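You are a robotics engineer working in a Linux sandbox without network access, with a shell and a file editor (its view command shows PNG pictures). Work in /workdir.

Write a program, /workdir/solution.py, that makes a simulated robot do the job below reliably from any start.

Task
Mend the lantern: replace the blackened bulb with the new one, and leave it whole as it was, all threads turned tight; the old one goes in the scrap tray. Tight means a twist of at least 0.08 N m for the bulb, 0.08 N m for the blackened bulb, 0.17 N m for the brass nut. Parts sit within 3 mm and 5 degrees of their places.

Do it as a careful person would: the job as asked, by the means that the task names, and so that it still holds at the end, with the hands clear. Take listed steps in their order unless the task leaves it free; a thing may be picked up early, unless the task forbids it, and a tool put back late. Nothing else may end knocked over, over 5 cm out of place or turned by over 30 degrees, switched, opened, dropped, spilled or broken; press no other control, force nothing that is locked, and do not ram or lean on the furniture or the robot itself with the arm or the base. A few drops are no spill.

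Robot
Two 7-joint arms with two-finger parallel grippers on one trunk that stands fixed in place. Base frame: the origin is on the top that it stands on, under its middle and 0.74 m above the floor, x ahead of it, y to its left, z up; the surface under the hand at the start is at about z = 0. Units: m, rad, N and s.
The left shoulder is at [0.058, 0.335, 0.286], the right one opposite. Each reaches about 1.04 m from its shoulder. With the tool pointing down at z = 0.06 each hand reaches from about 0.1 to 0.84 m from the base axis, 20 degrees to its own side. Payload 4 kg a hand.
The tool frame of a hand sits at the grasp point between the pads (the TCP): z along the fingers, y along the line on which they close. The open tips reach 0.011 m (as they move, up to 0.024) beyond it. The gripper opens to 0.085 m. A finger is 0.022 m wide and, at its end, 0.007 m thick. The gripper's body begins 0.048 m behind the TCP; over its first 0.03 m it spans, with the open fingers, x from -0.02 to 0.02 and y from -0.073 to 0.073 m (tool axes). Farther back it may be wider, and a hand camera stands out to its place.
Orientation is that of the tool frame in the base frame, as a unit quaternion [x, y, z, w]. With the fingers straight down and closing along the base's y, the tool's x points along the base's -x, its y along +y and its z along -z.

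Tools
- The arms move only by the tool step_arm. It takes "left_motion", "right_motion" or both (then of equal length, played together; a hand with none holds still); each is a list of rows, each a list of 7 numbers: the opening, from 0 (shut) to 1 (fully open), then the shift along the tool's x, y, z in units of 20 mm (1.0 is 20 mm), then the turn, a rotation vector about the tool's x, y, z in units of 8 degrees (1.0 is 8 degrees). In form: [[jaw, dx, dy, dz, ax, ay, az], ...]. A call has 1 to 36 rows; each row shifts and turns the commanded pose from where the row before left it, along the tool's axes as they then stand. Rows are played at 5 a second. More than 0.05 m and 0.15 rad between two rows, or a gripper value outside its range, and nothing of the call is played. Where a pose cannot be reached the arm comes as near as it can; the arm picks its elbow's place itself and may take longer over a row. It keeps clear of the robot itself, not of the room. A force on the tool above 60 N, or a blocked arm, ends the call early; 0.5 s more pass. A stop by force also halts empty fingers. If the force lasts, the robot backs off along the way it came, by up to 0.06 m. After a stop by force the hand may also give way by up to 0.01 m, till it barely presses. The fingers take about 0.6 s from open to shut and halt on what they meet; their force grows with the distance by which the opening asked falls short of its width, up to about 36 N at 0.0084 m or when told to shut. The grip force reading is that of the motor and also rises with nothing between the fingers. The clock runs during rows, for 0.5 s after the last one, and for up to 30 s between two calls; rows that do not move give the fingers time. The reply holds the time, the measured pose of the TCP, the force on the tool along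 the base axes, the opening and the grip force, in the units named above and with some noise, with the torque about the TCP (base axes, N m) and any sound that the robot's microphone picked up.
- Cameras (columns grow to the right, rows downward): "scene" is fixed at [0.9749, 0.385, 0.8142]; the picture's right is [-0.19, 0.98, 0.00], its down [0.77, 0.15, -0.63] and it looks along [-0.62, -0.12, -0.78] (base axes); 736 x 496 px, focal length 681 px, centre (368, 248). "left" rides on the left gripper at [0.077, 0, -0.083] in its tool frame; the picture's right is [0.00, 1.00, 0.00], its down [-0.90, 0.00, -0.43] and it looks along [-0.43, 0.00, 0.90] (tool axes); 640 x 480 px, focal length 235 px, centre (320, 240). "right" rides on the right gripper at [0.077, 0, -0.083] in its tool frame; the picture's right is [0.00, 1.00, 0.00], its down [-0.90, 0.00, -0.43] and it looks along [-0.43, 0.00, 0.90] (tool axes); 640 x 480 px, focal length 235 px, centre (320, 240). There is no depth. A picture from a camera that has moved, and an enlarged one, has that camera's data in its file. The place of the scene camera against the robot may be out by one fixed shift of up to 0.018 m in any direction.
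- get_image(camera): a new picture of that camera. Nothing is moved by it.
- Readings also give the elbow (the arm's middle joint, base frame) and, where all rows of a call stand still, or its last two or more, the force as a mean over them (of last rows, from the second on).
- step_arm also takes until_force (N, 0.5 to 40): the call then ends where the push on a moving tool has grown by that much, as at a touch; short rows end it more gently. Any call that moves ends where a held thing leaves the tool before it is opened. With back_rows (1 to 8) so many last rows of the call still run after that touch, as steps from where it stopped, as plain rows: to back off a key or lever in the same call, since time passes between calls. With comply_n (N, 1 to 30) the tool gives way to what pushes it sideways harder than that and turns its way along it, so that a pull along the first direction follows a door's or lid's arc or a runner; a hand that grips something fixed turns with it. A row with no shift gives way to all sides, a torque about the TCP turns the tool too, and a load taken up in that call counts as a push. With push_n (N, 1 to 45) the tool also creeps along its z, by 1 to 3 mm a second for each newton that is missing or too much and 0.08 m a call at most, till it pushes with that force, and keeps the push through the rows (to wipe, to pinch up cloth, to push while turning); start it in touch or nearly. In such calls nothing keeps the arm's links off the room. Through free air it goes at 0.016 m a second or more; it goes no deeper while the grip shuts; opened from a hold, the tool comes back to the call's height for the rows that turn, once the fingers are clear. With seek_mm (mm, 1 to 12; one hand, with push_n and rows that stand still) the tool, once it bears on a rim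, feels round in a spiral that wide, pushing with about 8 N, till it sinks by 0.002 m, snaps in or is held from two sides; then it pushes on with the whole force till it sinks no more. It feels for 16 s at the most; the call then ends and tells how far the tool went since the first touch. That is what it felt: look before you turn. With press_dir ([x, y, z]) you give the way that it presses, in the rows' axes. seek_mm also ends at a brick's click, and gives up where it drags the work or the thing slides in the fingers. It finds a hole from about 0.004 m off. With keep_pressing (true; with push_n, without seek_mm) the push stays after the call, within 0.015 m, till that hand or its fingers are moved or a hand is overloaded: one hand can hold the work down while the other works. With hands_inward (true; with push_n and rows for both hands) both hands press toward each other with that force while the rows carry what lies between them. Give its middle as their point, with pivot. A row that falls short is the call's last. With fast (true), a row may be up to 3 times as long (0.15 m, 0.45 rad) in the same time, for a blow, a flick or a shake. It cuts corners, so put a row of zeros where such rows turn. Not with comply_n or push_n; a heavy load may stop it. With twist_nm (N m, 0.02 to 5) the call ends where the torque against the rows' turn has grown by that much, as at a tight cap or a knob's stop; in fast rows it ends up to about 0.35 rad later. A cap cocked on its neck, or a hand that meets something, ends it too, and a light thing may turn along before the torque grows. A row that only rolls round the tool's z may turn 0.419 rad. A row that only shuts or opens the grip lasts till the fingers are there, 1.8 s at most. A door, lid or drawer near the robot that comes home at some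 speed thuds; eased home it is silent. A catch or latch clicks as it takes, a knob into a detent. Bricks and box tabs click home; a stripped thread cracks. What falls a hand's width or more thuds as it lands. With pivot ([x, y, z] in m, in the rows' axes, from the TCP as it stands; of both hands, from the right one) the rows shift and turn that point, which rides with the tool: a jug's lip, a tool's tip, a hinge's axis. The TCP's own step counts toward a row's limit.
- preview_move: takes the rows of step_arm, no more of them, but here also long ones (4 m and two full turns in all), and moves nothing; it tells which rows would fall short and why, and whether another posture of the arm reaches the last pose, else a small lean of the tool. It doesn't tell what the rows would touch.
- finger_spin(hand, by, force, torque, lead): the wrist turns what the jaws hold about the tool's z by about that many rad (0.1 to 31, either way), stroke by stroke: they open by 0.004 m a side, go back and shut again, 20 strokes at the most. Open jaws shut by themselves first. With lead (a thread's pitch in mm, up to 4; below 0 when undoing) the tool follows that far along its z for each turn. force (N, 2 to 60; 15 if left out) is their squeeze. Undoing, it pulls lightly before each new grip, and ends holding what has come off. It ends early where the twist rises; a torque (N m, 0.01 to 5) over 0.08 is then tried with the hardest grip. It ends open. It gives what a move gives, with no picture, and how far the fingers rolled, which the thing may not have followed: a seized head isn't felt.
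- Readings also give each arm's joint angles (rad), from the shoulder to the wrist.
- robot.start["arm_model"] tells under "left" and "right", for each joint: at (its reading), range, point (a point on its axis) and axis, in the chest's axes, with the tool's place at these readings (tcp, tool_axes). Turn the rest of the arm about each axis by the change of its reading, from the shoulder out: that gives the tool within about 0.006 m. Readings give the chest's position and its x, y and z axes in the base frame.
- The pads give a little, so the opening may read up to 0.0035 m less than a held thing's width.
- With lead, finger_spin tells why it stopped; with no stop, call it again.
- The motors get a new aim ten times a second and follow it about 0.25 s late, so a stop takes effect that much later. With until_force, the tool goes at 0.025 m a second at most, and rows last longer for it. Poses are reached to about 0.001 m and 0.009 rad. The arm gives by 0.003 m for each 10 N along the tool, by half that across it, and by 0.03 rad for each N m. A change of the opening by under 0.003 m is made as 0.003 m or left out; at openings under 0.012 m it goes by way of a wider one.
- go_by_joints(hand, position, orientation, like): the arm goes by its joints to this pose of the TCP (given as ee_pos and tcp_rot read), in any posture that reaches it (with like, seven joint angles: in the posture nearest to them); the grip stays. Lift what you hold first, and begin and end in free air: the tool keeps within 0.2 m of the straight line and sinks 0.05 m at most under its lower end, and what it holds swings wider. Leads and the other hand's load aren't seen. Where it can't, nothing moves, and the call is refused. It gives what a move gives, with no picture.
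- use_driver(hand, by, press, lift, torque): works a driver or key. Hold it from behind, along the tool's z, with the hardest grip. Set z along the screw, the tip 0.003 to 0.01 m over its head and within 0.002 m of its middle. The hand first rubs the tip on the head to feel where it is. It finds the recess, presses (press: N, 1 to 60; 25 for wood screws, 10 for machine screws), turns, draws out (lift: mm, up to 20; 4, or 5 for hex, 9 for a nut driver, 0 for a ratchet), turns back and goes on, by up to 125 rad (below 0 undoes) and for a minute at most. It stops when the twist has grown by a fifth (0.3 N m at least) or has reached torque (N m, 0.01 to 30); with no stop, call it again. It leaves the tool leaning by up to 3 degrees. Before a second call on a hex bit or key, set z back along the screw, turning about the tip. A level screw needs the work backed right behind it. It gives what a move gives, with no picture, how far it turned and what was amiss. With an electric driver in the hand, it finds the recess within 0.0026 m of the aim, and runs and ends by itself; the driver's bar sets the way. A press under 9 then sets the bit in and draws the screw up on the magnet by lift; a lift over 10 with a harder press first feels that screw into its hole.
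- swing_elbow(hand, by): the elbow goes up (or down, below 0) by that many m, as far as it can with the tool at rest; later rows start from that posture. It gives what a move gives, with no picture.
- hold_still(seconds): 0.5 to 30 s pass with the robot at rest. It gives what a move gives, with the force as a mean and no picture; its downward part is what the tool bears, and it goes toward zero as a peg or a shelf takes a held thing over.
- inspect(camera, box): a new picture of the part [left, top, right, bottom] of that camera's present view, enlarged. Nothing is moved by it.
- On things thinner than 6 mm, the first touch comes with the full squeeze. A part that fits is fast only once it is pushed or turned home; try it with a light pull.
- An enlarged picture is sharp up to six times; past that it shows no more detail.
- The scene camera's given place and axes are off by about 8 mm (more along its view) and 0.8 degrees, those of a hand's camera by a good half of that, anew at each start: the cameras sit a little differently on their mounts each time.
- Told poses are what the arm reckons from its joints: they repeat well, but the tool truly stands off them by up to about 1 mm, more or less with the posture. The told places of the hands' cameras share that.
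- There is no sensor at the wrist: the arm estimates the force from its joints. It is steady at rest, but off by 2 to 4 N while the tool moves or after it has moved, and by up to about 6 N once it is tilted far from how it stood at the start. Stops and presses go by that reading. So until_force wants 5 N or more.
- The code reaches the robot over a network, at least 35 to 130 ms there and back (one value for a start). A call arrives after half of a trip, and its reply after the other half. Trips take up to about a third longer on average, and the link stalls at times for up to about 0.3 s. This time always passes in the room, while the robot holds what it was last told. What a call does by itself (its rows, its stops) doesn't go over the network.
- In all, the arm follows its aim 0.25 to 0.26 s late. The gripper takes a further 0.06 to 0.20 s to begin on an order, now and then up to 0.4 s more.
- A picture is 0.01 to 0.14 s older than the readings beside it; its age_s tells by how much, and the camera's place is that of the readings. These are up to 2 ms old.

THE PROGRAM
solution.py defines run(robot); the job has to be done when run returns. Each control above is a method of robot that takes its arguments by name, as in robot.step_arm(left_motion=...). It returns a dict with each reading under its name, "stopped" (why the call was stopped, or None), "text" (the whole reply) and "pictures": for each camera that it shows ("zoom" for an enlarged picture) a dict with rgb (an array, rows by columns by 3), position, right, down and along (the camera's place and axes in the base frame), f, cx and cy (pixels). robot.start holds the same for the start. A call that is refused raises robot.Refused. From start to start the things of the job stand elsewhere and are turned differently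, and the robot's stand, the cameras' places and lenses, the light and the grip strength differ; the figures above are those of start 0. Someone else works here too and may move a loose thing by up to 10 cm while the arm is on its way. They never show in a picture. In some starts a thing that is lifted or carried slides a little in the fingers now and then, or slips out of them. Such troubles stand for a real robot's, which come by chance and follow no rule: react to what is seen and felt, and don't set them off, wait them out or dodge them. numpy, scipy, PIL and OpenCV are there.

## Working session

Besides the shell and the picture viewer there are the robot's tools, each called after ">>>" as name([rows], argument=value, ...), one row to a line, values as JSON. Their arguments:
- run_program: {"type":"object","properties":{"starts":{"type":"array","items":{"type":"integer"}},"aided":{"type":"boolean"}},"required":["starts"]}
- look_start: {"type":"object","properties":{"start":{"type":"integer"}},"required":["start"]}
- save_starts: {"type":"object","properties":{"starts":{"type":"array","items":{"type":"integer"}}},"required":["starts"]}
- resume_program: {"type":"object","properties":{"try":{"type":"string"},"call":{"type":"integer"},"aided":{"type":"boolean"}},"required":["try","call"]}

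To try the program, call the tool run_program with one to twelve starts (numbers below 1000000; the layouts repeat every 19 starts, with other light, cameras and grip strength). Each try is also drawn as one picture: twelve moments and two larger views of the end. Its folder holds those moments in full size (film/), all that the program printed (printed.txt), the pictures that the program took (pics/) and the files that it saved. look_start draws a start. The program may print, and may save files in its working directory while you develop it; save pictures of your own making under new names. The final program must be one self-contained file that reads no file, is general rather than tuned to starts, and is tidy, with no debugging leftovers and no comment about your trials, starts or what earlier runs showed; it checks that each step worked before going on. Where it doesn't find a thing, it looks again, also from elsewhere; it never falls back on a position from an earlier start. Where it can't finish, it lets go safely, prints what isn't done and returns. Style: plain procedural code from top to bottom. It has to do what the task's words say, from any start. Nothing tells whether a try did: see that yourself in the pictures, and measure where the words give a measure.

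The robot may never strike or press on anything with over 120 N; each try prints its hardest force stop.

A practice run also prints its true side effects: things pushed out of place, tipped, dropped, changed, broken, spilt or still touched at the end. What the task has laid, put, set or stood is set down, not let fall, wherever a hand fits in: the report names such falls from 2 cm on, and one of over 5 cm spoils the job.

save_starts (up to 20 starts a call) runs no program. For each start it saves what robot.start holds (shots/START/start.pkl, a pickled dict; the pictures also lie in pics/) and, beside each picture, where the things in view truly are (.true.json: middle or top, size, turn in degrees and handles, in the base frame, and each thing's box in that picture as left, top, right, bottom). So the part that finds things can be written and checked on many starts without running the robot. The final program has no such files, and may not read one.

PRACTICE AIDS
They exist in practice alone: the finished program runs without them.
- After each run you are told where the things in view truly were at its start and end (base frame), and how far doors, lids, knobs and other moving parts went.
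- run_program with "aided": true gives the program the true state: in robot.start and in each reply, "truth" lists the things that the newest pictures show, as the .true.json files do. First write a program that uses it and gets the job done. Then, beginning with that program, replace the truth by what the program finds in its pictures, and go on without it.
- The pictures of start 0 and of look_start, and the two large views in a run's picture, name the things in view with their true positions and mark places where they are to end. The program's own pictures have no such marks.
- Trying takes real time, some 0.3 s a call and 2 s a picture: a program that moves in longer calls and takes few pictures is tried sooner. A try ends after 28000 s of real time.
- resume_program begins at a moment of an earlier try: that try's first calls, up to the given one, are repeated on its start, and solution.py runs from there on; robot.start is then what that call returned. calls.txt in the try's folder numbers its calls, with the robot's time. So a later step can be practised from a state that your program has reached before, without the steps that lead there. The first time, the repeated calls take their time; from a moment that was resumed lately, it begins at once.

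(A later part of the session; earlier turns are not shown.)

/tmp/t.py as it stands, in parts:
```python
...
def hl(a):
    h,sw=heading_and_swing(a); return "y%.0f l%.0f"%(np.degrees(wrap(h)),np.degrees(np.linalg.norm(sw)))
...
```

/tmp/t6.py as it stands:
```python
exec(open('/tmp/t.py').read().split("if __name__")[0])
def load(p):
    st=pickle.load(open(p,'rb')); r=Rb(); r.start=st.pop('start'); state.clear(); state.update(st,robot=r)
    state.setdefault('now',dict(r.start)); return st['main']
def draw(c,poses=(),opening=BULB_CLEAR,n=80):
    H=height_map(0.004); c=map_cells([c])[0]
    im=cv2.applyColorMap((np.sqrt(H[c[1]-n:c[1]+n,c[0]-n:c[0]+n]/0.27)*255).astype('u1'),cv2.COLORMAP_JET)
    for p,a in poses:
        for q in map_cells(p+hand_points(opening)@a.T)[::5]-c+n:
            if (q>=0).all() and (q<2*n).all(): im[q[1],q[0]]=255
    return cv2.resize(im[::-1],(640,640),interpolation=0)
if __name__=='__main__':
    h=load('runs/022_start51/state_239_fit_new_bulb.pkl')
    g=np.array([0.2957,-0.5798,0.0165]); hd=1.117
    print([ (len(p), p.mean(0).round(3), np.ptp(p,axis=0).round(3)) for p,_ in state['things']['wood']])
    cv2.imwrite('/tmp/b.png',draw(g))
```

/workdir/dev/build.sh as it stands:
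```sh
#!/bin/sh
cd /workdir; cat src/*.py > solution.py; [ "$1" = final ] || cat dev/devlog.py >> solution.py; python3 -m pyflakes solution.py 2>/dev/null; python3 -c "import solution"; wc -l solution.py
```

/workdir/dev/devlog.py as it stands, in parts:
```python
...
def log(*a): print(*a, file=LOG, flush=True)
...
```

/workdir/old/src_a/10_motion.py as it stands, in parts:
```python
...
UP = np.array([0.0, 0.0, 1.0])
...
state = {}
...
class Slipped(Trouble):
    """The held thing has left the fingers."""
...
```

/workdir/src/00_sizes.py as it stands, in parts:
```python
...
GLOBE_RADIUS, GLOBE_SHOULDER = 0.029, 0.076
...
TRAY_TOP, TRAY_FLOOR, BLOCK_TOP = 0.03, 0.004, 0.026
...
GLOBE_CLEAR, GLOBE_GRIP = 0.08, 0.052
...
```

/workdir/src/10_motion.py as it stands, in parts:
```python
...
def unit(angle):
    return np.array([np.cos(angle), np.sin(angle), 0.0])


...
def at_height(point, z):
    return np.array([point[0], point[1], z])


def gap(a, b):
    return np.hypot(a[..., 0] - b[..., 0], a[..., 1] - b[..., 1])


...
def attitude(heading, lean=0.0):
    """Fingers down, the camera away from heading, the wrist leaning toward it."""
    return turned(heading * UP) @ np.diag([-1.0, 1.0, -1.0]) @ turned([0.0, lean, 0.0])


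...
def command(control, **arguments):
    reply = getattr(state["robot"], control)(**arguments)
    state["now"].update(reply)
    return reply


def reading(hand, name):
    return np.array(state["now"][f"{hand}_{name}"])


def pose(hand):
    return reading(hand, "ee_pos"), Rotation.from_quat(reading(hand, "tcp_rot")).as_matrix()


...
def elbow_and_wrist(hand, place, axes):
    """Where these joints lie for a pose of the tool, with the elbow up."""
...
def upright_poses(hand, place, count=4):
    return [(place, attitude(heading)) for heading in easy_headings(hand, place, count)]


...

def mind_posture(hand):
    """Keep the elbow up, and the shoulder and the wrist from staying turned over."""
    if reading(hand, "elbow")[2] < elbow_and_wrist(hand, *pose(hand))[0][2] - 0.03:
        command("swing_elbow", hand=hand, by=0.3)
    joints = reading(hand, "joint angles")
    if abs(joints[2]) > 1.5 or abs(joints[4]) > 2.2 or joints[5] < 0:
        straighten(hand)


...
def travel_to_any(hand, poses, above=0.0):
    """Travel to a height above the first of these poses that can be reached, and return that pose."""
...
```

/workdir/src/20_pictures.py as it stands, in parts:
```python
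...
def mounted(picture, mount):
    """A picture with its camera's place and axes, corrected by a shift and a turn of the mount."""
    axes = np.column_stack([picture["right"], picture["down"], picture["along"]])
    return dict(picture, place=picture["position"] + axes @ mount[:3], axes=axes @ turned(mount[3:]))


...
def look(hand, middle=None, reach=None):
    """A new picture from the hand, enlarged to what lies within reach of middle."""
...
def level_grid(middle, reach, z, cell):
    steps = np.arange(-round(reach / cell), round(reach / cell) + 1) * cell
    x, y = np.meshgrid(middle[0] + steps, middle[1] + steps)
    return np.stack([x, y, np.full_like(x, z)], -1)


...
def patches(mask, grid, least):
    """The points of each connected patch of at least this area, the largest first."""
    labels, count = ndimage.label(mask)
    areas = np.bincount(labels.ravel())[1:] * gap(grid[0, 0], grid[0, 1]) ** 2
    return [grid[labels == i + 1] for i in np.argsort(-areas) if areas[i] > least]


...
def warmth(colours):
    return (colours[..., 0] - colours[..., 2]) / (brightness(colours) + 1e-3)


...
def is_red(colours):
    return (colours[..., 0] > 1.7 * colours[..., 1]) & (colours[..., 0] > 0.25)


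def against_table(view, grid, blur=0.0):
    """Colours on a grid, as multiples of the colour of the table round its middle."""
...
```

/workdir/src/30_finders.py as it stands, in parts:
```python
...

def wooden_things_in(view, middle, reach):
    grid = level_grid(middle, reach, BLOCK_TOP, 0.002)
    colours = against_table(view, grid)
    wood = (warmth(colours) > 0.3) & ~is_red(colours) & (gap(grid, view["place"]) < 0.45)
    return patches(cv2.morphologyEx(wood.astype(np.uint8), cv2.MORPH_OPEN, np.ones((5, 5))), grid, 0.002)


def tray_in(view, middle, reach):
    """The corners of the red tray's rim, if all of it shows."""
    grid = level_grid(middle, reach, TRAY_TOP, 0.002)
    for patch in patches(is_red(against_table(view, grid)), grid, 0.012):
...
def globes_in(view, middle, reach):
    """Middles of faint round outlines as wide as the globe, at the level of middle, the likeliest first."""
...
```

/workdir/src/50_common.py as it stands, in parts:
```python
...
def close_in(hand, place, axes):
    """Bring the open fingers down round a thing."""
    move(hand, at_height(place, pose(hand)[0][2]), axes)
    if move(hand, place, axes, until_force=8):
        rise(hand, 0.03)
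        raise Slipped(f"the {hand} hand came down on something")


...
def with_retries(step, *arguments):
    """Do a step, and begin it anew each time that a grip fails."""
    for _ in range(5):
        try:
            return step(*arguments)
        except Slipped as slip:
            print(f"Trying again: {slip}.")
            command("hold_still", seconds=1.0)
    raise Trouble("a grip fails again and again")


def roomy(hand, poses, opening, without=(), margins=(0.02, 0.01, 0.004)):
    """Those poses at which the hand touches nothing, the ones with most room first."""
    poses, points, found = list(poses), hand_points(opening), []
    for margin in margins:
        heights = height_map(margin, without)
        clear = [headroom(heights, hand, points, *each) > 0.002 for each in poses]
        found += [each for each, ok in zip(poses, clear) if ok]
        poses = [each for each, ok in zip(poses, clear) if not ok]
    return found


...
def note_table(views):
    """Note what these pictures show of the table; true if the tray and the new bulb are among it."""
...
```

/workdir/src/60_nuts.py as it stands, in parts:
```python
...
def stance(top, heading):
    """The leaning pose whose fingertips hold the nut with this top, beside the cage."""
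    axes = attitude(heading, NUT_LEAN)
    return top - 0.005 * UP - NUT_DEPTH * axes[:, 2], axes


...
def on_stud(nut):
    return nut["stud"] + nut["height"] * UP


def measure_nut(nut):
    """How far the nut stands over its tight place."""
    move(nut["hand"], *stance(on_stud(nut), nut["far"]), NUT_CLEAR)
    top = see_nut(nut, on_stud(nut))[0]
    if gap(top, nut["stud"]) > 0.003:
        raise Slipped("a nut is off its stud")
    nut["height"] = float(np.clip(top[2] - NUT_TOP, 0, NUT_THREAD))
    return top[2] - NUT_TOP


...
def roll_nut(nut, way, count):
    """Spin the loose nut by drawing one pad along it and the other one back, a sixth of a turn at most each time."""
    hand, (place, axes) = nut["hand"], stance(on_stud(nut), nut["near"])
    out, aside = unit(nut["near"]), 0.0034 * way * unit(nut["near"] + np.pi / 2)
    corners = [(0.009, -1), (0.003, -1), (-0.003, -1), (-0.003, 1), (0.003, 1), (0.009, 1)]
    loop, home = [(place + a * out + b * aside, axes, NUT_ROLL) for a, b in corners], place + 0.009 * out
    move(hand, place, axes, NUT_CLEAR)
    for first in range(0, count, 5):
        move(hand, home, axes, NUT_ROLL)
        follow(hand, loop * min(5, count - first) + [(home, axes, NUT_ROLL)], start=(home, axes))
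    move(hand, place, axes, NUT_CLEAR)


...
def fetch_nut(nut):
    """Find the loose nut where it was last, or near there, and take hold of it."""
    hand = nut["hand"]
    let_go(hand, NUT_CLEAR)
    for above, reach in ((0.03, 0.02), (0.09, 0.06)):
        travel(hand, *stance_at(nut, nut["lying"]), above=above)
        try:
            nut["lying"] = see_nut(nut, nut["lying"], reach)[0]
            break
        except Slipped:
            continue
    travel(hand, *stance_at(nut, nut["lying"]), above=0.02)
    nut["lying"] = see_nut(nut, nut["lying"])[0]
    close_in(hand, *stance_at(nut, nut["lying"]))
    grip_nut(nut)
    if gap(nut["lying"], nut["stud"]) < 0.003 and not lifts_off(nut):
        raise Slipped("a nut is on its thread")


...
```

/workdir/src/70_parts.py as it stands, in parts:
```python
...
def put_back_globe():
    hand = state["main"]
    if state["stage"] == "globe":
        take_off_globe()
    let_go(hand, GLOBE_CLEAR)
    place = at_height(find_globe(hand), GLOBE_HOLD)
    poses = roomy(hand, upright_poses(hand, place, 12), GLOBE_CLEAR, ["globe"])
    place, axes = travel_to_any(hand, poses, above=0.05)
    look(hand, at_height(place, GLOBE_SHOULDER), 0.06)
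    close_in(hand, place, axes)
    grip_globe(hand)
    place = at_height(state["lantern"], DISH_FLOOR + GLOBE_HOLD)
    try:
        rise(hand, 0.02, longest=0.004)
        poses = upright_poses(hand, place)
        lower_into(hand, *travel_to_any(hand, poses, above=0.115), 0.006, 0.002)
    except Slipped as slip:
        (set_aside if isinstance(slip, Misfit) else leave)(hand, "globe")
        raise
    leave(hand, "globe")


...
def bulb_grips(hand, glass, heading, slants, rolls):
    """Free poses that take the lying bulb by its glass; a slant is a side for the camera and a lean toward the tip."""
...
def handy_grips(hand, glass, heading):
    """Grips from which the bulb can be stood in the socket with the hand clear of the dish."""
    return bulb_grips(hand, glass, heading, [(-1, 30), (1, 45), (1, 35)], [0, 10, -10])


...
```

View /tmp/m.png

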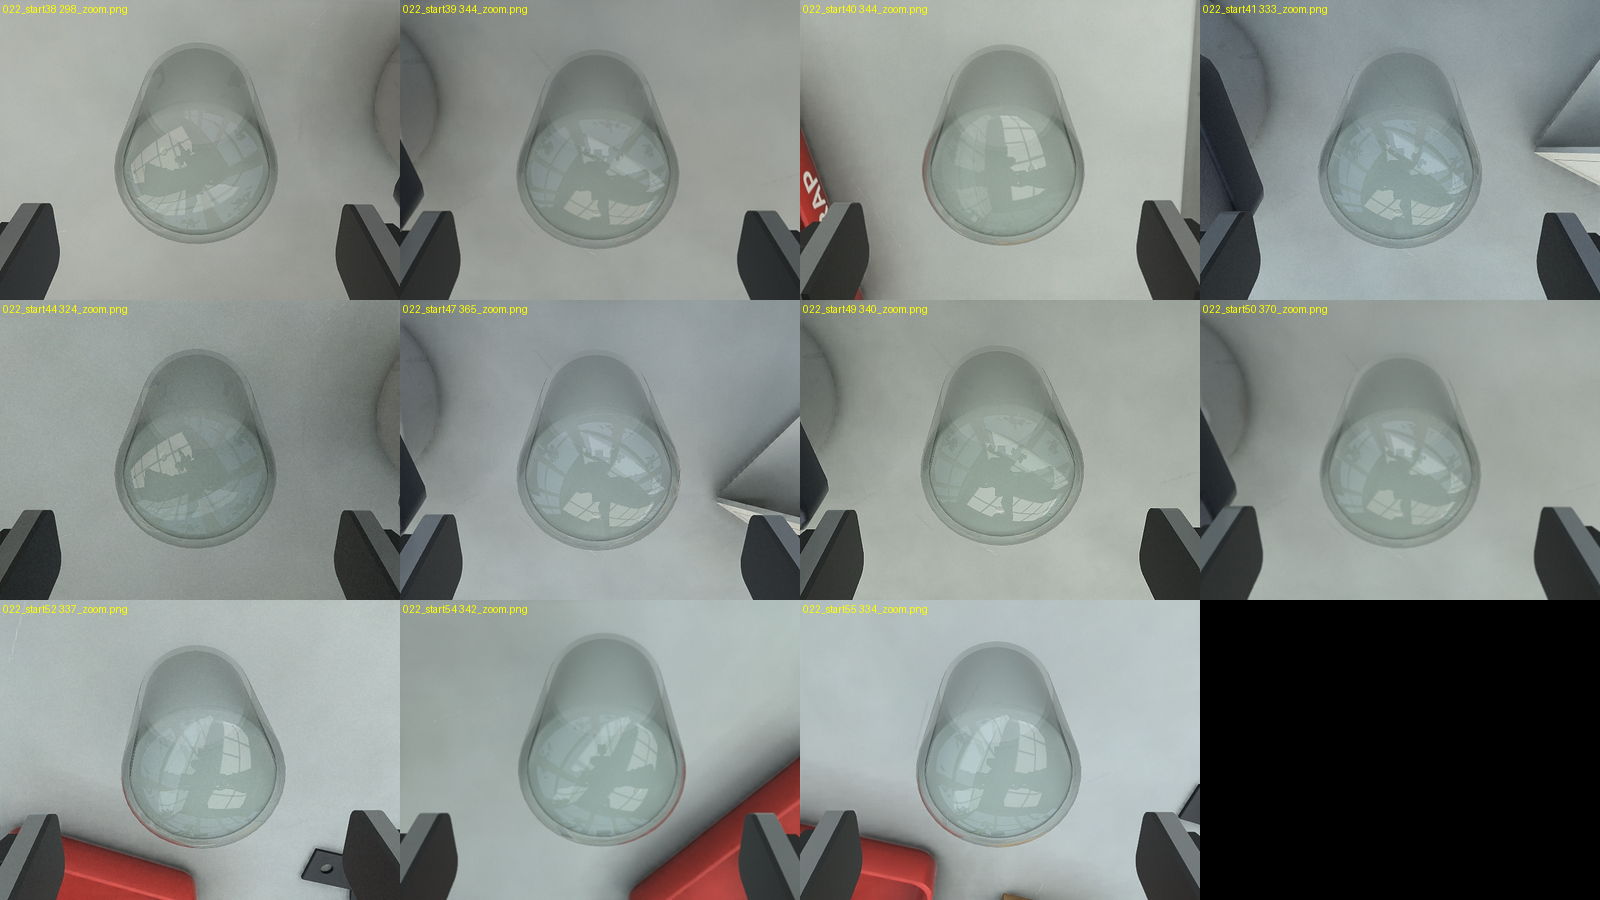

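```bash
cd /workdir; cat > dev/moves.py <<'EOF'
import re,glob,sys,numpy as np
for d in sorted(sum([glob.glob('runs/%s_start*'%r) for r in sys.argv[1:]],[])):
    last={}; w={}
    for l in open(d+'/log.txt'):
        m=re.search(r' w([\d.]+)/(\d+)',l); held=m and int(m.group(2))>8
        for k,c in re.findall(r'\{(\w+) \[([-\d ]+)\]',l):
            c=np.array(c.split(),float)
            if k in last and not held and not k.startswith('nut') and np.linalg.norm((c-last[k])[:2])>12: print(d[5:],l.split(' t')[0][:60],k,last[k],c)
            if k in last and not held and k.startswith('nut') and 12<np.linalg.norm((c-last[k])[:2])<105 : print(d[5:],l.split(' t')[0][:60],k,last[k],c)
            last[k]=c
EOF
python3 dev/moves.py 021 022 | cut -c1-170 | head -60
```

```text
021_start1 238 set_opening<let_go<scrap_old_bulb r old [ 438. -519.   34.] [ 436. -536.   21.]
021_start10 249 set_opening<let_go<scrap_old_bulb r old [ 512. -568.   35.] [ 522. -550.   20.]
021_start13 240 set_opening<let_go<scrap_old_bulb r old [ 468. -531.   35.] [ 475. -513.   20.]
021_start13 323 bulb [ 648. -549.   16.] [ 606. -577.   17.]
021_start15 232 set_opening<let_go<scrap_old_bulb r old [ 443. -471.   32.] [ 432. -476.   20.]
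021_start18 247 set_opening<let_go<scrap_old_bulb r old [ 449. -521.   34.] [ 460. -511.   20.]
021_start18 295 globe [135. -36.  47.] [  92. -100.   47.]
021_start4 233 set_opening<let_go<scrap_old_bulb r old [ 463. -517.   34.] [ 465. -538.   21.]
021_start5 241 set_opening<let_go<scrap_old_bulb r old [ 527. -558.   38.] [ 523. -536.   21.]
021_start6 212 set_opening<let_go<scrap_old_bulb l old [515. 459.  34.] [532. 454.  21.]
021_start6 251 bulb [389.  34.  16.] [283.  21.  16.]
021_start8 249 set_opening<let_go<scrap_old_bulb r old [ 521. -463.   34.] [ 508. -476.   21.]
022_start38 207 set_opening<let_go<lay_in_tray l old [569. 540.  36.] [563. 520.  21.]
022_start39 247 set_opening<let_go<lay_in_tray r old [ 428. -521.   36.] [ 449. -515.   21.]
022_start39 332 cage [ 560. -713.   85.] [ 580. -718.   76.]
022_start39 333 cage [ 580. -718.   76.] [ 564. -724.   64.]
022_start40 245 set_opening<let_go<lay_in_tray r old [ 503. -606.   36.] [ 481. -610.   21.]
022_start41 235 set_opening<let_go<lay_in_tray r old [ 514. -539.   37.] [ 529. -527.   21.]
022_start44 207 set_opening<let_go<lay_in_tray l old [509. 469.  37.] [513. 455.  21.]
022_start47 246 set_opening<let_go<lay_in_tray r old [ 527. -554.   36.] [ 504. -548.   21.]
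022_start49 243 set_opening<let_go<lay_in_tray r old [ 469. -509.   37.] [ 451. -517.   21.]
022_start49 329 cage [ 614. -675.  100.] [ 549. -603.   64.]
022_start49 440 cage [ 602. -688.   97.] [ 387. -503.   70.]
022_start49 440 old [ 451. -517.   21.] [ 478. -557.   20.]
022_start50 243 set_opening<let_go<lay_in_tray r old [ 455. -507.   37.] [ 475. -508.   21.]
022_start51 235 set_opening<let_go<lay_in_tray r old [ 456. -530.   37.] [ 469. -525.   21.]
022_start52 243 set_opening<let_go<lay_in_tray r old [ 534. -503.   36.] [ 546. -497.   21.]
022_start54 243 set_opening<let_go<lay_in_tray r old [ 547. -529.   37.] [ 530. -541.   21.]
022_start54 423 pic {nut0 [ 239 -315   64] y-142 nut1 [ 257. -463.   64.] [ 294. -436.   67.]
022_start55 239 set_opening<let_go<lay_in_tray r old [ 549. -451.   37.] [ 528. -467.   21.]
```

```bash
cd /workdir; for d in runs/022_start*; do echo $d $(grep -o "{globe [^}]*}" $d/log.txt | tail -1 | cut -c1-36) $(grep -o "{cage [^}]*}" $d/log.txt | tail -1| cut -c1-34) $(grep -o "{bulb [^}]*}" $d/log.txt | tail -1| cut -c1-34); done; cat dev/ed.py
```

```text
runs/022_start38 {globe [389 247 103] y44 t0 hand[ 1. {cage [389 246 120] y45 t0 hand[ 1 {bulb [389 247 98] y-60 t0 hand[-
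runs/022_start39 {globe [ 249 -389 103] y-47 t0 hand {cage [ 248 -390 120] y-45 t0 han {bulb [ 247 -389 98] y-37 t0 han
runs/022_start40 {globe [ 247 -389 103] y-51 t0 hand {cage [ 247 -388 120] y-45 t0 han {bulb [ 247 -389 98] y-113 t0 ha
runs/022_start41 {globe [ 248 -389 103] y-45 t0 hand {cage [ 247 -388 120] y-45 t0 han {bulb [ 247 -389 98] y17 t0 hand
runs/022_start44 {globe [388 247 103] y44 t0 hand[-0. {cage [389 247 120] y45 t0 hand[-0 {bulb [389 247 98] y-83 t0 hand[
runs/022_start47 {globe [ 247 -389 103] y-45 t0 hand {cage [ 247 -389 120] y-45 t0 han {bulb [ 247 -389 98] y-30 t0 han
runs/022_start49 {globe [ 247 -389 103] y-45 t0 hand {cage [ 387 -501 66] y-103 t72} {bulb [ 247 -389 98] y-107 t0 ha
runs/022_start50 {globe [ 248 -388 103] y-51 t0 hand {cage [ 247 -388 120] y-45 t0 han {bulb [ 247 -389 98] y89 t0 hand
runs/022_start51 {globe [130 -35 47] y49 t0 hand[ 1. {cage [ 498 -766 64] y-135 t0 ha
runs/022_start52 {globe [ 248 -389 103] y-45 t0 hand {cage [ 248 -389 120] y-45 t0 han {bulb [ 247 -389 98] y-104 t0 ha
runs/022_start54 {globe [ 248 -388 103] y-45 t0 hand {cage [ 248 -388 120] y-45 t0 han {bulb [ 247 -389 98] y-73 t0 han
runs/022_start55 {globe [ 248 -390 103] y-46 t0 hand {cage [ 248 -389 120] y-45 t0 han {bulb [ 247 -389 98] y-77 t0 han
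def sub(p,a,b):
    p='/workdir/src/'+p; s=open(p).read(); assert s.count(a)==1,(p,a[:60],s.count(a)); open(p,'w').write(s.replace(a,b))
def fn(p,name,new):
    import re
    p='/workdir/src/'+p; s=open(p).read()
    m=re.search(r'^def %s\(.*?(?=^(def |# -----)|\Z)'%name,s,re.S|re.M); assert m,name
    new=new.strip('\n'); open(p,'w').write(s[:m.start()]+(new+'\n\n\n' if new else '')+s[m.end():])
```

```bash
cd /workdir; cp -r src old/src_022; python3 - <<'EOF'
import sys; sys.path.insert(0,'dev'); from ed import *
fn('30_finders.py','wooden_things_in','''
def wooden_things_in(view, middle, reach):
    """Patches that show wood both at the table's level and at the height of the bulb's block."""
    grid = level_grid(middle, reach, 0.0, 0.002)
    wood = gap(grid, view["place"]) < 0.45
    for z in (0.002, BLOCK_TOP - 0.004):
        colours = against_table(view, grid + z * UP)
        wood &= (warmth(colours) > 0.3) & ~is_red(colours)
    return patches(cv2.morphologyEx(wood.astype(np.uint8), cv2.MORPH_OPEN, np.ones((5, 5))), grid, 0.001)
''')
sub('10_motion.py','''def mind_posture(hand):
    """Keep the elbow up, and the shoulder and the wrist from staying turned over."""
    if reading(hand, "elbow")[2] < elbow_and_wrist(hand, *pose(hand))[0][2] - 0.03:
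        command("swing_elbow", hand=hand, by=0.3)
    joints''','''def keep_elbow_up(hand):
    if reading(hand, "elbow")[2] < elbow_and_wrist(hand, *pose(hand))[0][2] - 0.03:
        command("swing_elbow", hand=hand, by=0.3)


def mind_posture(hand):
    """Keep the elbow up, and the shoulder and the wrist from staying turned over."""
    keep_elbow_up(hand)
    joints''')
sub('60_nuts.py','''    hand, (place, axes) = nut["hand"], stance(on_stud(nut), nut["near"])
    out, aside = unit(nut["near"]), 0.0034 * way * unit(nut["near"] + np.pi / 2)
''','''    hand, heading = nut["hand"], (2 * nut["near"] + nut["far"]) / 3
    place, axes = stance(on_stud(nut), heading)
    out, aside = unit(heading), 0.0034 * way * unit(heading + np.pi / 2)
''')
sub('60_nuts.py','''    for above, reach in ((0.03, 0.02), (0.09, 0.06)):''','''    for above, reach in ((0.03, 0.02), (0.09, 0.06), (0.15, 0.105)):''')
sub('70_parts.py','''    poses = roomy(hand, upright_poses(hand, place, 12), GLOBE_CLEAR, ["globe"])
    place, axes = travel_to_any(hand, poses, above=0.05)
    look(hand, at_height(place, GLOBE_SHOULDER), 0.06)
    close_in(hand, place, axes)
''','''    poses = [(place, attitude(state["globe heading"])), *upright_poses(hand, place, 12)]
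    place, axes = travel_to_any(hand, roomy(hand, poses, GLOBE_CLEAR, ["globe"], [0.01, 0.004]), above=0.05)
    top = at_height(place, GLOBE_SHOULDER)
    if not any(gap(seen, top) < 0.007 for seen in globes_in(look(hand, top, 0.06), top, 0.04)):
        raise Slipped("the globe has been moved")
    close_in(hand, place, axes)
''')
sub('50_common.py','margins=(0.02, 0.01, 0.004)','margins=(0.02, 0.01, 0.004, 0.0)')
EOF
cat > /tmp/t8.py <<'EOF'
exec(open('/tmp/t6.py').read().split("if __name__=='__main__':\n    h=")[0])
import re
ims=[]
for d in sorted(glob.glob('runs/022_start*')):
    s=int(d.split('start')[1]); 
    T=[t for t in json.load(open(f'shots/{s%19}/pics/000_scene.true.json'))['things'] if t['name']=='bulb block']
    h=load(sorted(glob.glob(d+'/state_*scrap*'))[0])
    fs=[f[:-5] for f in sorted(glob.glob(d+f'/pics/0[1-4]*_{h}.json'))][1:]
    views=[mounted(pic(f),state['mount'][h]) for f in fs]
    note_table(views)
    out=[]
    for t in T:
        c=np.array(t['centre']); u=unit(np.radians(t['yaw'])); v=np.cross(UP,u)
        P=[p for p,_ in state['things']['wood'] if gap(p.mean(0),c)<0.05]
        if P:
            P=np.vstack(P)-c; out=np.array([(P@u).max(),-(P@u).min(),(P@v).max(),-(P@v).min()])*1000-35
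    print(d,len(views),len(state['things']['wood']),out)
    if s==51:
        g=np.array([0.2957,-0.5798,0.0165]); hd=1.117
        slants = [(side, lean) for lean in (0, 15, -15, 30, -30, 45, -45) for side in (1, -1)]
        print([hl(a) for p,a in handy_grips(h,g,hd)],[hl(a) for p,a in bulb_grips(h,g,hd,slants,[0,12,-12])])
    ims.append(cv2.resize(draw(state['lantern']+0.12*unit(state['outward'])),(400,400)))
cv2.imwrite('/tmp/b.png',np.vstack([np.hstack(ims[i:i+4]) for i in range(0,len(ims),4)]))
# globe check scores
for f in open('/tmp/files').read().split():
    d=f.split('/pics')[0]; h=load(sorted(glob.glob(d+'/state_*put_back_globe*'))[0])
    l=[l for l in open(d+'/log.txt') if l.startswith('  = find_globe')][0]; spot=np.array([float(x) for x in re.findall(r'-?\d+\.\d+',l)])
    p0=peaks; sc=[]
    def peaks(score,grid,*a): sc.append(np.nanmax(score)); return p0(score,grid,*a)
    print([round(gap(x,spot)*1000,1) for x in globes_in(mounted(pic(f[:-4]),state['mount'][h]),spot,0.04)],round(sc[0],2),end='; '); peaks=p0
EOF
python3 /tmp/t8.py
```

```text
runs/022_start38 3 4 [-0.2   1.81  1.79  1.85]
runs/022_start39 3 4 [1.51 1.72 0.17 2.8 ]
runs/022_start40 3 4 [2.08 0.11 0.64 2.89]
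runs/022_start41 3 4 [ 0.79  1.73 -0.48  3.5 ]
runs/022_start44 3 4 [0.86 0.86 1.44 2.21]
runs/022_start47 3 4 [1.09 1.46 1.59 0.5 ]
runs/022_start49 3 4 [2.04 0.99 1.91 2.25]
runs/022_start50 3 4 [1.76 1.84 0.8  0.48]
runs/022_start51 3 4 [-0.2   2.7   1.47  2.1 ]
['y67 l36'] ['y64 l0', 'y-116 l0', 'y64 l15', 'y-116 l15', 'y67 l32', 'y64 l12', 'y-116 l12', 'y66 l19', 'y-114 l19', 'y67 l32', 'y-113 l32', 'y64 l15', 'y-116 l15', 'y64 l30', 'y-116 l30', 'y64 l45', 'y-116 l45', 'y64 l12', 'y-116 l12', 'y66 l19', 'y-114 l19', 'y62 l19', 'y-118 l19', 'y61 l32', 'y-119 l32', 'y62 l19', 'y-118 l19']
runs/022_start52 3 4 [ 1.77 -0.34  3.06  1.99]
runs/022_start54 3 4 [-0.27  2.03  0.84  0.49]
runs/022_start55 3 4 [1.46 1.27 0.93 0.26]
[np.float64(1.4)] 0.53; [np.float64(1.0)] 0.56; [np.float64(1.0)] 0.53; [np.float64(1.0)] 0.53; [np.float64(3.0)] 0.51; [np.float64(1.0)] 0.52; [np.float64(1.0)] 0.55; [np.float64(1.0)] 0.62; [np.float64(2.0), np.float64(30.9)] 0.44; [np.float64(3.2), np.float64(39.6), np.float64(32.8)] 0.44; [np.float64(1.0)] 0.45; 
```

View /tmp/b.png

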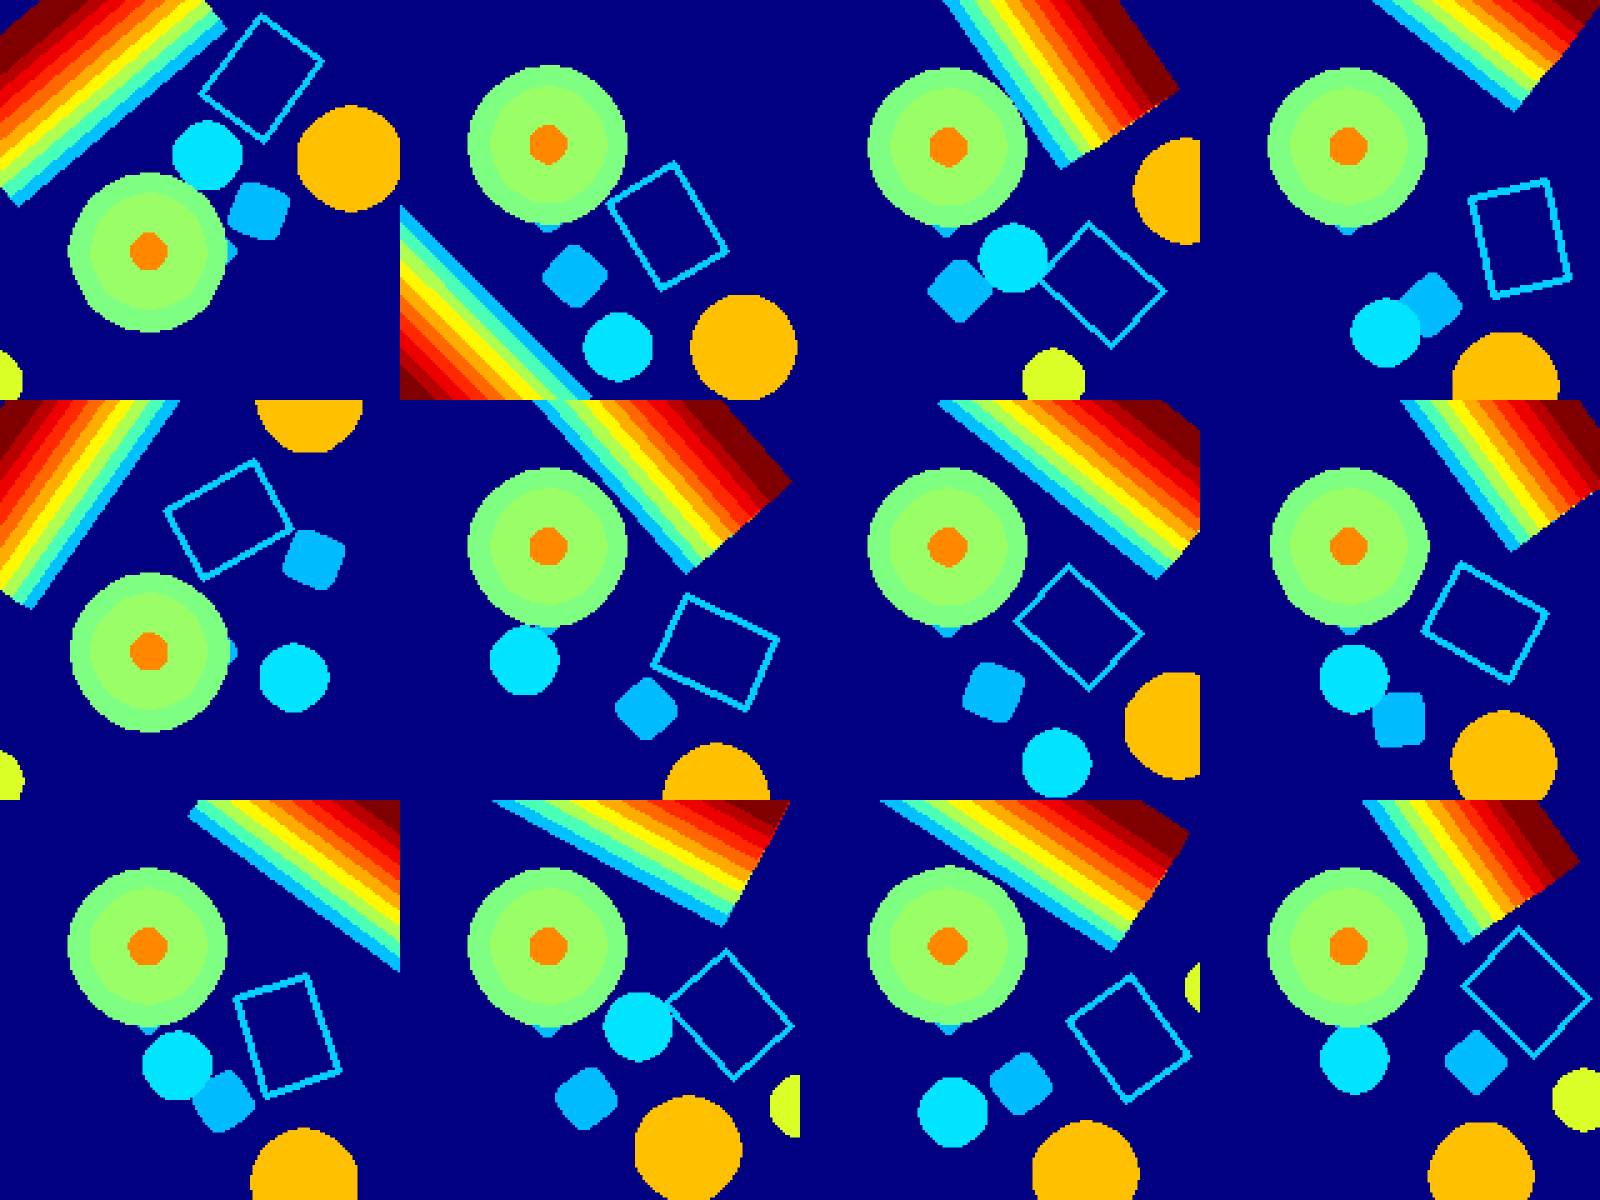

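```bash
cd /workdir; python3 - <<'EOF'
import sys; sys.path.insert(0,'dev'); from ed import *
sub('60_nuts.py','''    """How far the nut stands over its tight place."""
''','''    """How far the nut stands over its tight place."""
    keep_elbow_up(nut["hand"])
''')
sub('50_common.py','for _ in range(5):\n        try:','for _ in range(8):\n        try:')
EOF
dev/build.sh
```

```text
1592 solution.py
```

>>> run_program(starts=[42,43,45,46,48,53,56,70,57,63,58,68], aided=true)

```text
start 42: the program ran to its end; ended at 1209 s after 528 calls; force stops 0; side effects: none; picture: runs/026_start42/film.png
truly, at the start (base frame, m): glass globe middle [0.247, -0.389, 0.103], turned -45.0 degrees; wire cage middle [0.247, -0.389, 0.12], turned -45.0 degrees; bulb middle [0.425, -0.669, 0.016], turned -6.0 degrees; brass nut middle [0.201, -0.342, 0.067], turned -45.0 degrees; brass nut middle [0.294, -0.436, 0.067], turned -45.0 degrees; blackened bulb middle [0.247, -0.389, 0.098], turned -45.0 degrees; scrap tray top [0.463, -0.517, 0.004], turned 140.0 degrees; leaflet middle [0.418, -0.147, 0.133], turned -56.0 degrees; scrap tray middle [0.463, -0.517, 0.015], turned -40.0 degrees; bulb block middle [0.299, -0.57, 0.012], turned -82.0 degrees
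truly, at the end (base frame, m): glass globe middle [0.248, -0.389, 0.103], turned -45.0 degrees; wire cage middle [0.248, -0.388, 0.12], turned -45.0 degrees; bulb middle [0.247, -0.389, 0.098], turned 11.0 degrees; brass nut middle [0.201, -0.342, 0.067], turned 150.0 degrees; brass nut middle [0.294, -0.436, 0.067], turned 170.0 degrees; blackened bulb middle [0.465, -0.515, 0.02], turned -61.0 degrees; scrap tray top [0.463, -0.517, 0.004], turned 140.0 degrees; bulb block middle [0.299, -0.57, 0.012], turned -82.0 degrees; leaflet middle [0.418, -0.147, 0.133], turned -56.0 degrees
The lantern is mended.

start 43: the program ran to its end; ended at 1191 s after 489 calls; force stops 0; side effects: none; picture: runs/026_start43/film.png
truly, at the start (base frame, m): glass globe middle [0.247, -0.389, 0.103], turned -45.0 degrees; wire cage middle [0.247, -0.389, 0.12], turned -45.0 degrees; bulb middle [0.383, -0.488, 0.016], turned -91.0 degrees; brass nut middle [0.201, -0.342, 0.067], turned -45.0 degrees; brass nut middle [0.294, -0.436, 0.067], turned -45.0 degrees; blackened bulb middle [0.247, -0.389, 0.098], turned -45.0 degrees; scrap tray top [0.527, -0.559, 0.004], turned 139.0 degrees; leaflet middle [0.346, -0.12, 0.133], turned -51.0 degrees; scrap tray middle [0.527, -0.559, 0.015], turned -41.0 degrees; bulb block middle [0.234, -0.609, 0.012], turned -45.0 degrees
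truly, at the end (base frame, m): glass globe middle [0.248, -0.389, 0.103], turned -46.0 degrees; wire cage middle [0.249, -0.389, 0.12], turned -45.0 degrees; bulb middle [0.247, -0.389, 0.098], turned -67.0 degrees; brass nut middle [0.201, -0.342, 0.067], turned 73.0 degrees; brass nut middle [0.294, -0.436, 0.067], turned 137.0 degrees; blackened bulb middle [0.54, -0.557, 0.021], turned 117.0 degrees; scrap tray top [0.527, -0.559, 0.004], turned 139.0 degrees; bulb block middle [0.234, -0.609, 0.012], turned -45.0 degrees; leaflet middle [0.346, -0.12, 0.133], turned -51.0 degrees; scrap tray middle [0.527, -0.559, 0.015], turned -41.0 degrees
The lantern is mended.

start 45: the program ran to its end; ended at 1261 s after 551 calls; force stops 0; side effects: none; picture: runs/026_start45/film.png
truly, at the start (base frame, m): glass globe middle [0.247, -0.389, 0.103], turned -45.0 degrees; wire cage middle [0.247, -0.389, 0.12], turned -45.0 degrees; bulb middle [0.229, -0.595, 0.016], turned 74.0 degrees; brass nut middle [0.201, -0.342, 0.067], turned -45.0 degrees; brass nut middle [0.294, -0.436, 0.067], turned -45.0 degrees; blackened bulb middle [0.247, -0.389, 0.098], turned -45.0 degrees; scrap tray top [0.523, -0.555, 0.004], turned 142.0 degrees; bulb block middle [0.392, -0.625, 0.012], turned -27.0 degrees; scrap tray middle [0.523, -0.555, 0.015], turned -38.0 degrees; leaflet middle [0.477, -0.215, 0.133], turned -53.0 degrees
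truly, at the end (base frame, m): glass globe middle [0.248, -0.388, 0.103], turned -46.0 degrees; wire cage middle [0.249, -0.389, 0.12], turned -45.0 degrees; bulb middle [0.247, -0.389, 0.098], turned -90.0 degrees; brass nut middle [0.239, -0.315, 0.064], turned 109.0 degrees; brass nut middle [0.294, -0.436, 0.067], turned 55.0 degrees; blackened bulb middle [0.516, -0.564, 0.021], turned -61.0 degrees; scrap tray top [0.523, -0.555, 0.004], turned 142.0 degrees; bulb block middle [0.392, -0.625, 0.012], turned -27.0 degrees; scrap tray middle [0.523, -0.555, 0.015], turned -38.0 degrees
Stopped: a nut does not get tight. Not done: screwing the far nut tight, screwing the near nut tight.

start 46: the program ran to its end; ended at 1200 s after 535 calls; force stops 0; side effects: none; picture: runs/026_start46/film.png
truly, at the start (base frame, m): glass globe middle [0.247, -0.389, 0.103], turned -45.0 degrees; wire cage middle [0.247, -0.389, 0.12], turned -45.0 degrees; bulb middle [0.276, -0.586, 0.016], turned 62.0 degrees; brass nut middle [0.201, -0.342, 0.067], turned -45.0 degrees; brass nut middle [0.294, -0.436, 0.067], turned -45.0 degrees; blackened bulb middle [0.247, -0.389, 0.098], turned -45.0 degrees; scrap tray top [0.521, -0.462, 0.004], turned 111.0 degrees; leaflet middle [0.38, -0.1, 0.133], turned -50.0 degrees; scrap tray middle [0.521, -0.462, 0.015], turned -69.0 degrees; bulb block middle [0.342, -0.681, 0.012], turned -43.0 degrees
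truly, at the end (base frame, m): glass globe middle [0.249, -0.389, 0.103], turned -45.0 degrees; wire cage middle [0.249, -0.389, 0.12], turned -45.0 degrees; bulb middle [0.247, -0.389, 0.098], turned 132.0 degrees; brass nut middle [0.201, -0.342, 0.067], turned 109.0 degrees; brass nut middle [0.294, -0.436, 0.067], turned -45.0 degrees; blackened bulb middle [0.513, -0.467, 0.021], turned -61.0 degrees; scrap tray top [0.521, -0.462, 0.004], turned 111.0 degrees; bulb block middle [0.342, -0.681, 0.012], turned -43.0 degrees; leaflet middle [0.38, -0.1, 0.133], turned -50.0 degrees
Trying again: the new bulb has to be laid where it is easier to take.
The lantern is mended.

start 48: the program ran to its end; ended at 1224 s after 503 calls; force stops 0; side effects: none; picture: runs/026_start48/film.png
truly, at the start (base frame, m): glass globe middle [0.247, -0.389, 0.103], turned -45.0 degrees; wire cage middle [0.247, -0.389, 0.12], turned -45.0 degrees; bulb middle [0.209, -0.601, 0.016], turned -66.0 degrees; brass nut middle [0.201, -0.342, 0.067], turned -45.0 degrees; brass nut middle [0.294, -0.436, 0.067], turned -45.0 degrees; blackened bulb middle [0.247, -0.389, 0.098], turned -45.0 degrees; scrap tray top [0.512, -0.569, 0.004], turned 140.0 degrees; bulb block middle [0.381, -0.65, 0.012], turned -32.0 degrees; scrap tray middle [0.512, -0.569, 0.015], turned -40.0 degrees; leaflet middle [0.508, -0.195, 0.133], turned -33.0 degrees
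truly, at the end (base frame, m): glass globe middle [0.248, -0.389, 0.103], turned -49.0 degrees; wire cage middle [0.248, -0.389, 0.12], turned -45.0 degrees; bulb middle [0.247, -0.389, 0.098], turned 42.0 degrees; brass nut middle [0.201, -0.342, 0.067], turned 100.0 degrees; brass nut middle [0.294, -0.436, 0.067], turned -7.0 degrees; blackened bulb middle [0.513, -0.571, 0.021], turned 118.0 degrees; scrap tray top [0.512, -0.569, 0.004], turned 140.0 degrees; bulb block middle [0.381, -0.65, 0.012], turned -32.0 degrees; scrap tray middle [0.512, -0.569, 0.015], turned -40.0 degrees
The lantern is mended.

start 53: the program ran to its end; ended at 1256 s after 547 calls; force stops 0; side effects: none; picture: runs/026_start53/film.png
truly, at the start (base frame, m): glass globe middle [0.247, -0.389, 0.103], turned -45.0 degrees; wire cage middle [0.247, -0.389, 0.12], turned -45.0 degrees; bulb middle [0.203, -0.575, 0.016], turned -179.0 degrees; brass nut middle [0.201, -0.342, 0.067], turned -45.0 degrees; brass nut middle [0.294, -0.436, 0.067], turned -45.0 degrees; blackened bulb middle [0.247, -0.389, 0.098], turned -45.0 degrees; scrap tray top [0.443, -0.472, 0.004], turned 134.0 degrees; leaflet middle [0.487, -0.21, 0.133], turned -54.0 degrees; bulb block middle [0.399, -0.633, 0.012], turned -55.0 degrees; scrap tray middle [0.443, -0.472, 0.015], turned -46.0 degrees
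truly, at the end (base frame, m): glass globe middle [0.248, -0.39, 0.103], turned -46.0 degrees; wire cage middle [0.248, -0.39, 0.12], turned -45.0 degrees; bulb middle [0.247, -0.389, 0.098], turned -69.0 degrees; brass nut middle [0.201, -0.342, 0.067], turned 146.0 degrees; brass nut middle [0.294, -0.436, 0.067], turned -16.0 degrees; blackened bulb middle [0.445, -0.474, 0.021], turned 135.0 degrees; scrap tray top [0.443, -0.472, 0.004], turned 134.0 degrees; bulb block middle [0.399, -0.633, 0.012], turned -55.0 degrees
The lantern is mended.

start 56: the program ran to its end; ended at 1467 s after 683 calls; force stops 0; side effects: none; picture: runs/026_start56/film.png
truly, at the start (base frame, m): glass globe middle [0.247, -0.389, 0.103], turned -45.0 degrees; wire cage middle [0.247, -0.389, 0.12], turned -45.0 degrees; bulb middle [0.356, -0.714, 0.016], turned -104.0 degrees; brass nut middle [0.201, -0.342, 0.067], turned -45.0 degrees; brass nut middle [0.294, -0.436, 0.067], turned -45.0 degrees; blackened bulb middle [0.247, -0.389, 0.098], turned -45.0 degrees; scrap tray top [0.449, -0.522, 0.004], turned 136.0 degrees; scrap tray middle [0.449, -0.522, 0.015], turned -44.0 degrees; leaflet middle [0.52, -0.254, 0.133], turned -38.0 degrees; bulb block middle [0.319, -0.625, 0.012], turned -28.0 degrees
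truly, at the end (base frame, m): glass globe middle [0.248, -0.389, 0.103], turned -28.0 degrees; wire cage middle [0.248, -0.389, 0.12], turned -45.0 degrees; bulb middle [0.247, -0.389, 0.098], turned -77.0 degrees; brass nut middle [0.201, -0.342, 0.067], turned 94.0 degrees; brass nut middle [0.294, -0.436, 0.067], turned 45.0 degrees; blackened bulb middle [0.444, -0.528, 0.021], turned -61.0 degrees; scrap tray top [0.449, -0.522, 0.004], turned 136.0 degrees; bulb block middle [0.319, -0.625, 0.012], turned -28.0 degrees; scrap tray middle [0.449, -0.522, 0.015], turned -44.0 degrees
Trying again: the right hand lost what it held.
Trying again: a part does not go into its seat.
The lantern is mended.

start 70: the program ran to its end; ended at 1559 s after 905 calls; force stops 0; side effects: none; picture: runs/026_start70/film.png
truly, at the start (base frame, m): glass globe middle [0.247, -0.389, 0.103], turned -45.0 degrees; wire cage middle [0.247, -0.389, 0.12], turned -45.0 degrees; bulb middle [0.291, -0.592, 0.016], turned -20.0 degrees; brass nut middle [0.201, -0.342, 0.067], turned -45.0 degrees; brass nut middle [0.294, -0.436, 0.067], turned -45.0 degrees; blackened bulb middle [0.247, -0.389, 0.098], turned -45.0 degrees; scrap tray top [0.469, -0.53, 0.004], turned -72.0 degrees; scrap tray middle [0.469, -0.53, 0.015], turned 108.0 degrees; bulb block middle [0.368, -0.637, 0.012], turned -58.0 degrees; leaflet middle [0.547, -0.232, 0.133], turned -37.0 degrees
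truly, at the end (base frame, m): glass globe middle [0.247, -0.39, 0.103], turned -45.0 degrees; wire cage middle [0.497, -0.767, 0.064], turned -130.0 degrees; bulb middle [0.247, -0.389, 0.098], turned -65.0 degrees; brass nut middle [0.238, -0.315, 0.064], turned 164.0 degrees; brass nut middle [0.237, -0.436, 0.064], turned 166.0 degrees; blackened bulb middle [0.468, -0.527, 0.021], turned 89.0 degrees; scrap tray top [0.469, -0.53, 0.004], turned -72.0 degrees; bulb block middle [0.368, -0.637, 0.012], turned -58.0 degrees; scrap tray middle [0.469, -0.53, 0.015], turned 108.0 degrees
Trying again: the new bulb has to be laid where it is easier to take.
Trying again: a part does not go into its seat.
Trying again: a part does not go into its seat.
Trying again: a part does not go into its seat.
Trying again: a part catches on the way to its seat.
Trying again: the right hand lost what it held.
Trying again: a part does not go into its seat.
Trying again: a part does not go into its seat.
Trying again: a part does not go into its seat.
Stopped: a grip fails again and again. Not done: putting back the cage, screwing the far nut tight, screwing the near nut tight.

start 57: the program ran to its end; ended at 1156 s after 461 calls; force stops 0; side effects: none; picture: runs/026_start57/film.png
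truly, at the start (base frame, m): glass globe middle [0.389, 0.247, 0.103], turned 45.0 degrees; wire cage middle [0.389, 0.247, 0.12], turned 45.0 degrees; bulb middle [0.488, 0.386, 0.016], turned 7.0 degrees; brass nut middle [0.342, 0.201, 0.067], turned 45.0 degrees; brass nut middle [0.436, 0.294, 0.067], turned 45.0 degrees; blackened bulb middle [0.389, 0.247, 0.098], turned 45.0 degrees; scrap tray top [0.567, 0.527, 0.004], turned -126.0 degrees; leaflet middle [0.278, 0.534, 0.133], turned 40.0 degrees; scrap tray middle [0.567, 0.527, 0.015], turned 54.0 degrees; bulb block middle [0.565, 0.313, 0.012], turned 70.0 degrees
truly, at the end (base frame, m): glass globe middle [0.39, 0.248, 0.103], turned 44.0 degrees; wire cage middle [0.388, 0.247, 0.12], turned 45.0 degrees; bulb middle [0.389, 0.247, 0.098], turned -61.0 degrees; brass nut middle [0.342, 0.201, 0.067], turned 131.0 degrees; brass nut middle [0.436, 0.294, 0.067], turned 78.0 degrees; blackened bulb middle [0.568, 0.515, 0.021], turned 167.0 degrees; scrap tray top [0.567, 0.527, 0.004], turned -126.0 degrees; leaflet middle [0.278, 0.534, 0.133], turned 40.0 degrees; scrap tray middle [0.567, 0.527, 0.015], turned 54.0 degrees
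The lantern is mended.

start 63: the program ran to its end; ended at 1126 s after 496 calls; force stops 0; side effects: none; picture: runs/026_start63/film.png
truly, at the start (base frame, m): glass globe middle [0.389, 0.247, 0.103], turned 45.0 degrees; wire cage middle [0.389, 0.247, 0.12], turned 45.0 degrees; bulb middle [0.61, 0.212, 0.016], turned -99.0 degrees; brass nut middle [0.342, 0.201, 0.067], turned 45.0 degrees; brass nut middle [0.436, 0.294, 0.067], turned 45.0 degrees; blackened bulb middle [0.389, 0.247, 0.098], turned 45.0 degrees; scrap tray top [0.515, 0.459, 0.004], turned -150.0 degrees; leaflet middle [0.253, 0.561, 0.133], turned 55.0 degrees; scrap tray middle [0.515, 0.459, 0.015], turned 30.0 degrees; bulb block middle [0.651, 0.395, 0.012], turned 68.0 degrees
truly, at the end (base frame, m): glass globe middle [0.388, 0.248, 0.103], turned 42.0 degrees; wire cage middle [0.389, 0.246, 0.12], turned 45.0 degrees; bulb middle [0.389, 0.247, 0.098], turned 78.0 degrees; brass nut middle [0.342, 0.201, 0.067], turned 53.0 degrees; brass nut middle [0.436, 0.294, 0.067], turned 80.0 degrees; blackened bulb middle [0.513, 0.46, 0.021], turned -149.0 degrees; scrap tray top [0.515, 0.459, 0.004], turned -150.0 degrees; leaflet middle [0.253, 0.561, 0.133], turned 55.0 degrees; scrap tray middle [0.515, 0.459, 0.015], turned 30.0 degrees
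Trying again: the new bulb has to be laid where it is easier to take.
The lantern is mended.

start 58: the program ran to its end; ended at 1144 s after 487 calls; force stops 0; side effects: none; picture: runs/026_start58/film.png
truly, at the start (base frame, m): glass globe middle [0.247, -0.389, 0.103], turned -45.0 degrees; wire cage middle [0.247, -0.389, 0.12], turned -45.0 degrees; bulb middle [0.363, -0.708, 0.016], turned -67.0 degrees; brass nut middle [0.294, -0.436, 0.067], turned -45.0 degrees; blackened bulb middle [0.247, -0.389, 0.098], turned -45.0 degrees; scrap tray top [0.439, -0.519, 0.004], turned 121.0 degrees; scrap tray middle [0.439, -0.519, 0.015], turned -59.0 degrees; bulb block middle [0.291, -0.6, 0.012], turned -41.0 degrees; leaflet middle [0.56, -0.22, 0.133], turned -41.0 degrees
truly, at the end (base frame, m): glass globe middle [0.249, -0.388, 0.103], turned -46.0 degrees; wire cage middle [0.248, -0.389, 0.12], turned -45.0 degrees; bulb middle [0.247, -0.389, 0.098], turned 45.0 degrees; brass nut middle [0.201, -0.342, 0.067], turned 35.0 degrees; brass nut middle [0.294, -0.436, 0.067], turned 48.0 degrees; blackened bulb middle [0.442, -0.517, 0.021], turned 104.0 degrees; scrap tray top [0.439, -0.519, 0.004], turned 121.0 degrees; bulb block middle [0.291, -0.6, 0.012], turned -41.0 degrees; scrap tray middle [0.439, -0.519, 0.015], turned -59.0 degrees
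The lantern is mended.

start 68: the program ran to its end; ended at 1213 s after 502 calls; force stops 0; side effects: none; picture: runs/026_start68/film.png
truly, at the start (base frame, m): glass globe middle [0.247, -0.389, 0.103], turned -45.0 degrees; wire cage middle [0.247, -0.389, 0.12], turned -45.0 degrees; bulb middle [0.423, -0.732, 0.016], turned -70.0 degrees; brass nut middle [0.201, -0.342, 0.067], turned -45.0 degrees; brass nut middle [0.294, -0.436, 0.067], turned -45.0 degrees; blackened bulb middle [0.247, -0.389, 0.098], turned -45.0 degrees; scrap tray top [0.459, -0.515, 0.004], turned 136.0 degrees; scrap tray middle [0.459, -0.515, 0.015], turned -44.0 degrees; leaflet middle [0.47, -0.226, 0.133], turned -39.0 degrees; bulb block middle [0.319, -0.621, 0.012], turned -23.0 degrees
truly, at the end (base frame, m): glass globe middle [0.248, -0.389, 0.103], turned -48.0 degrees; wire cage middle [0.248, -0.388, 0.12], turned -45.0 degrees; bulb middle [0.247, -0.389, 0.098], turned -109.0 degrees; brass nut middle [0.201, -0.342, 0.067], turned -36.0 degrees; brass nut middle [0.294, -0.436, 0.067], turned 117.0 degrees; blackened bulb middle [0.453, -0.523, 0.021], turned 122.0 degrees; scrap tray top [0.459, -0.515, 0.004], turned 136.0 degrees; bulb block middle [0.319, -0.621, 0.012], turned -23.0 degrees
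The lantern is mended.
```

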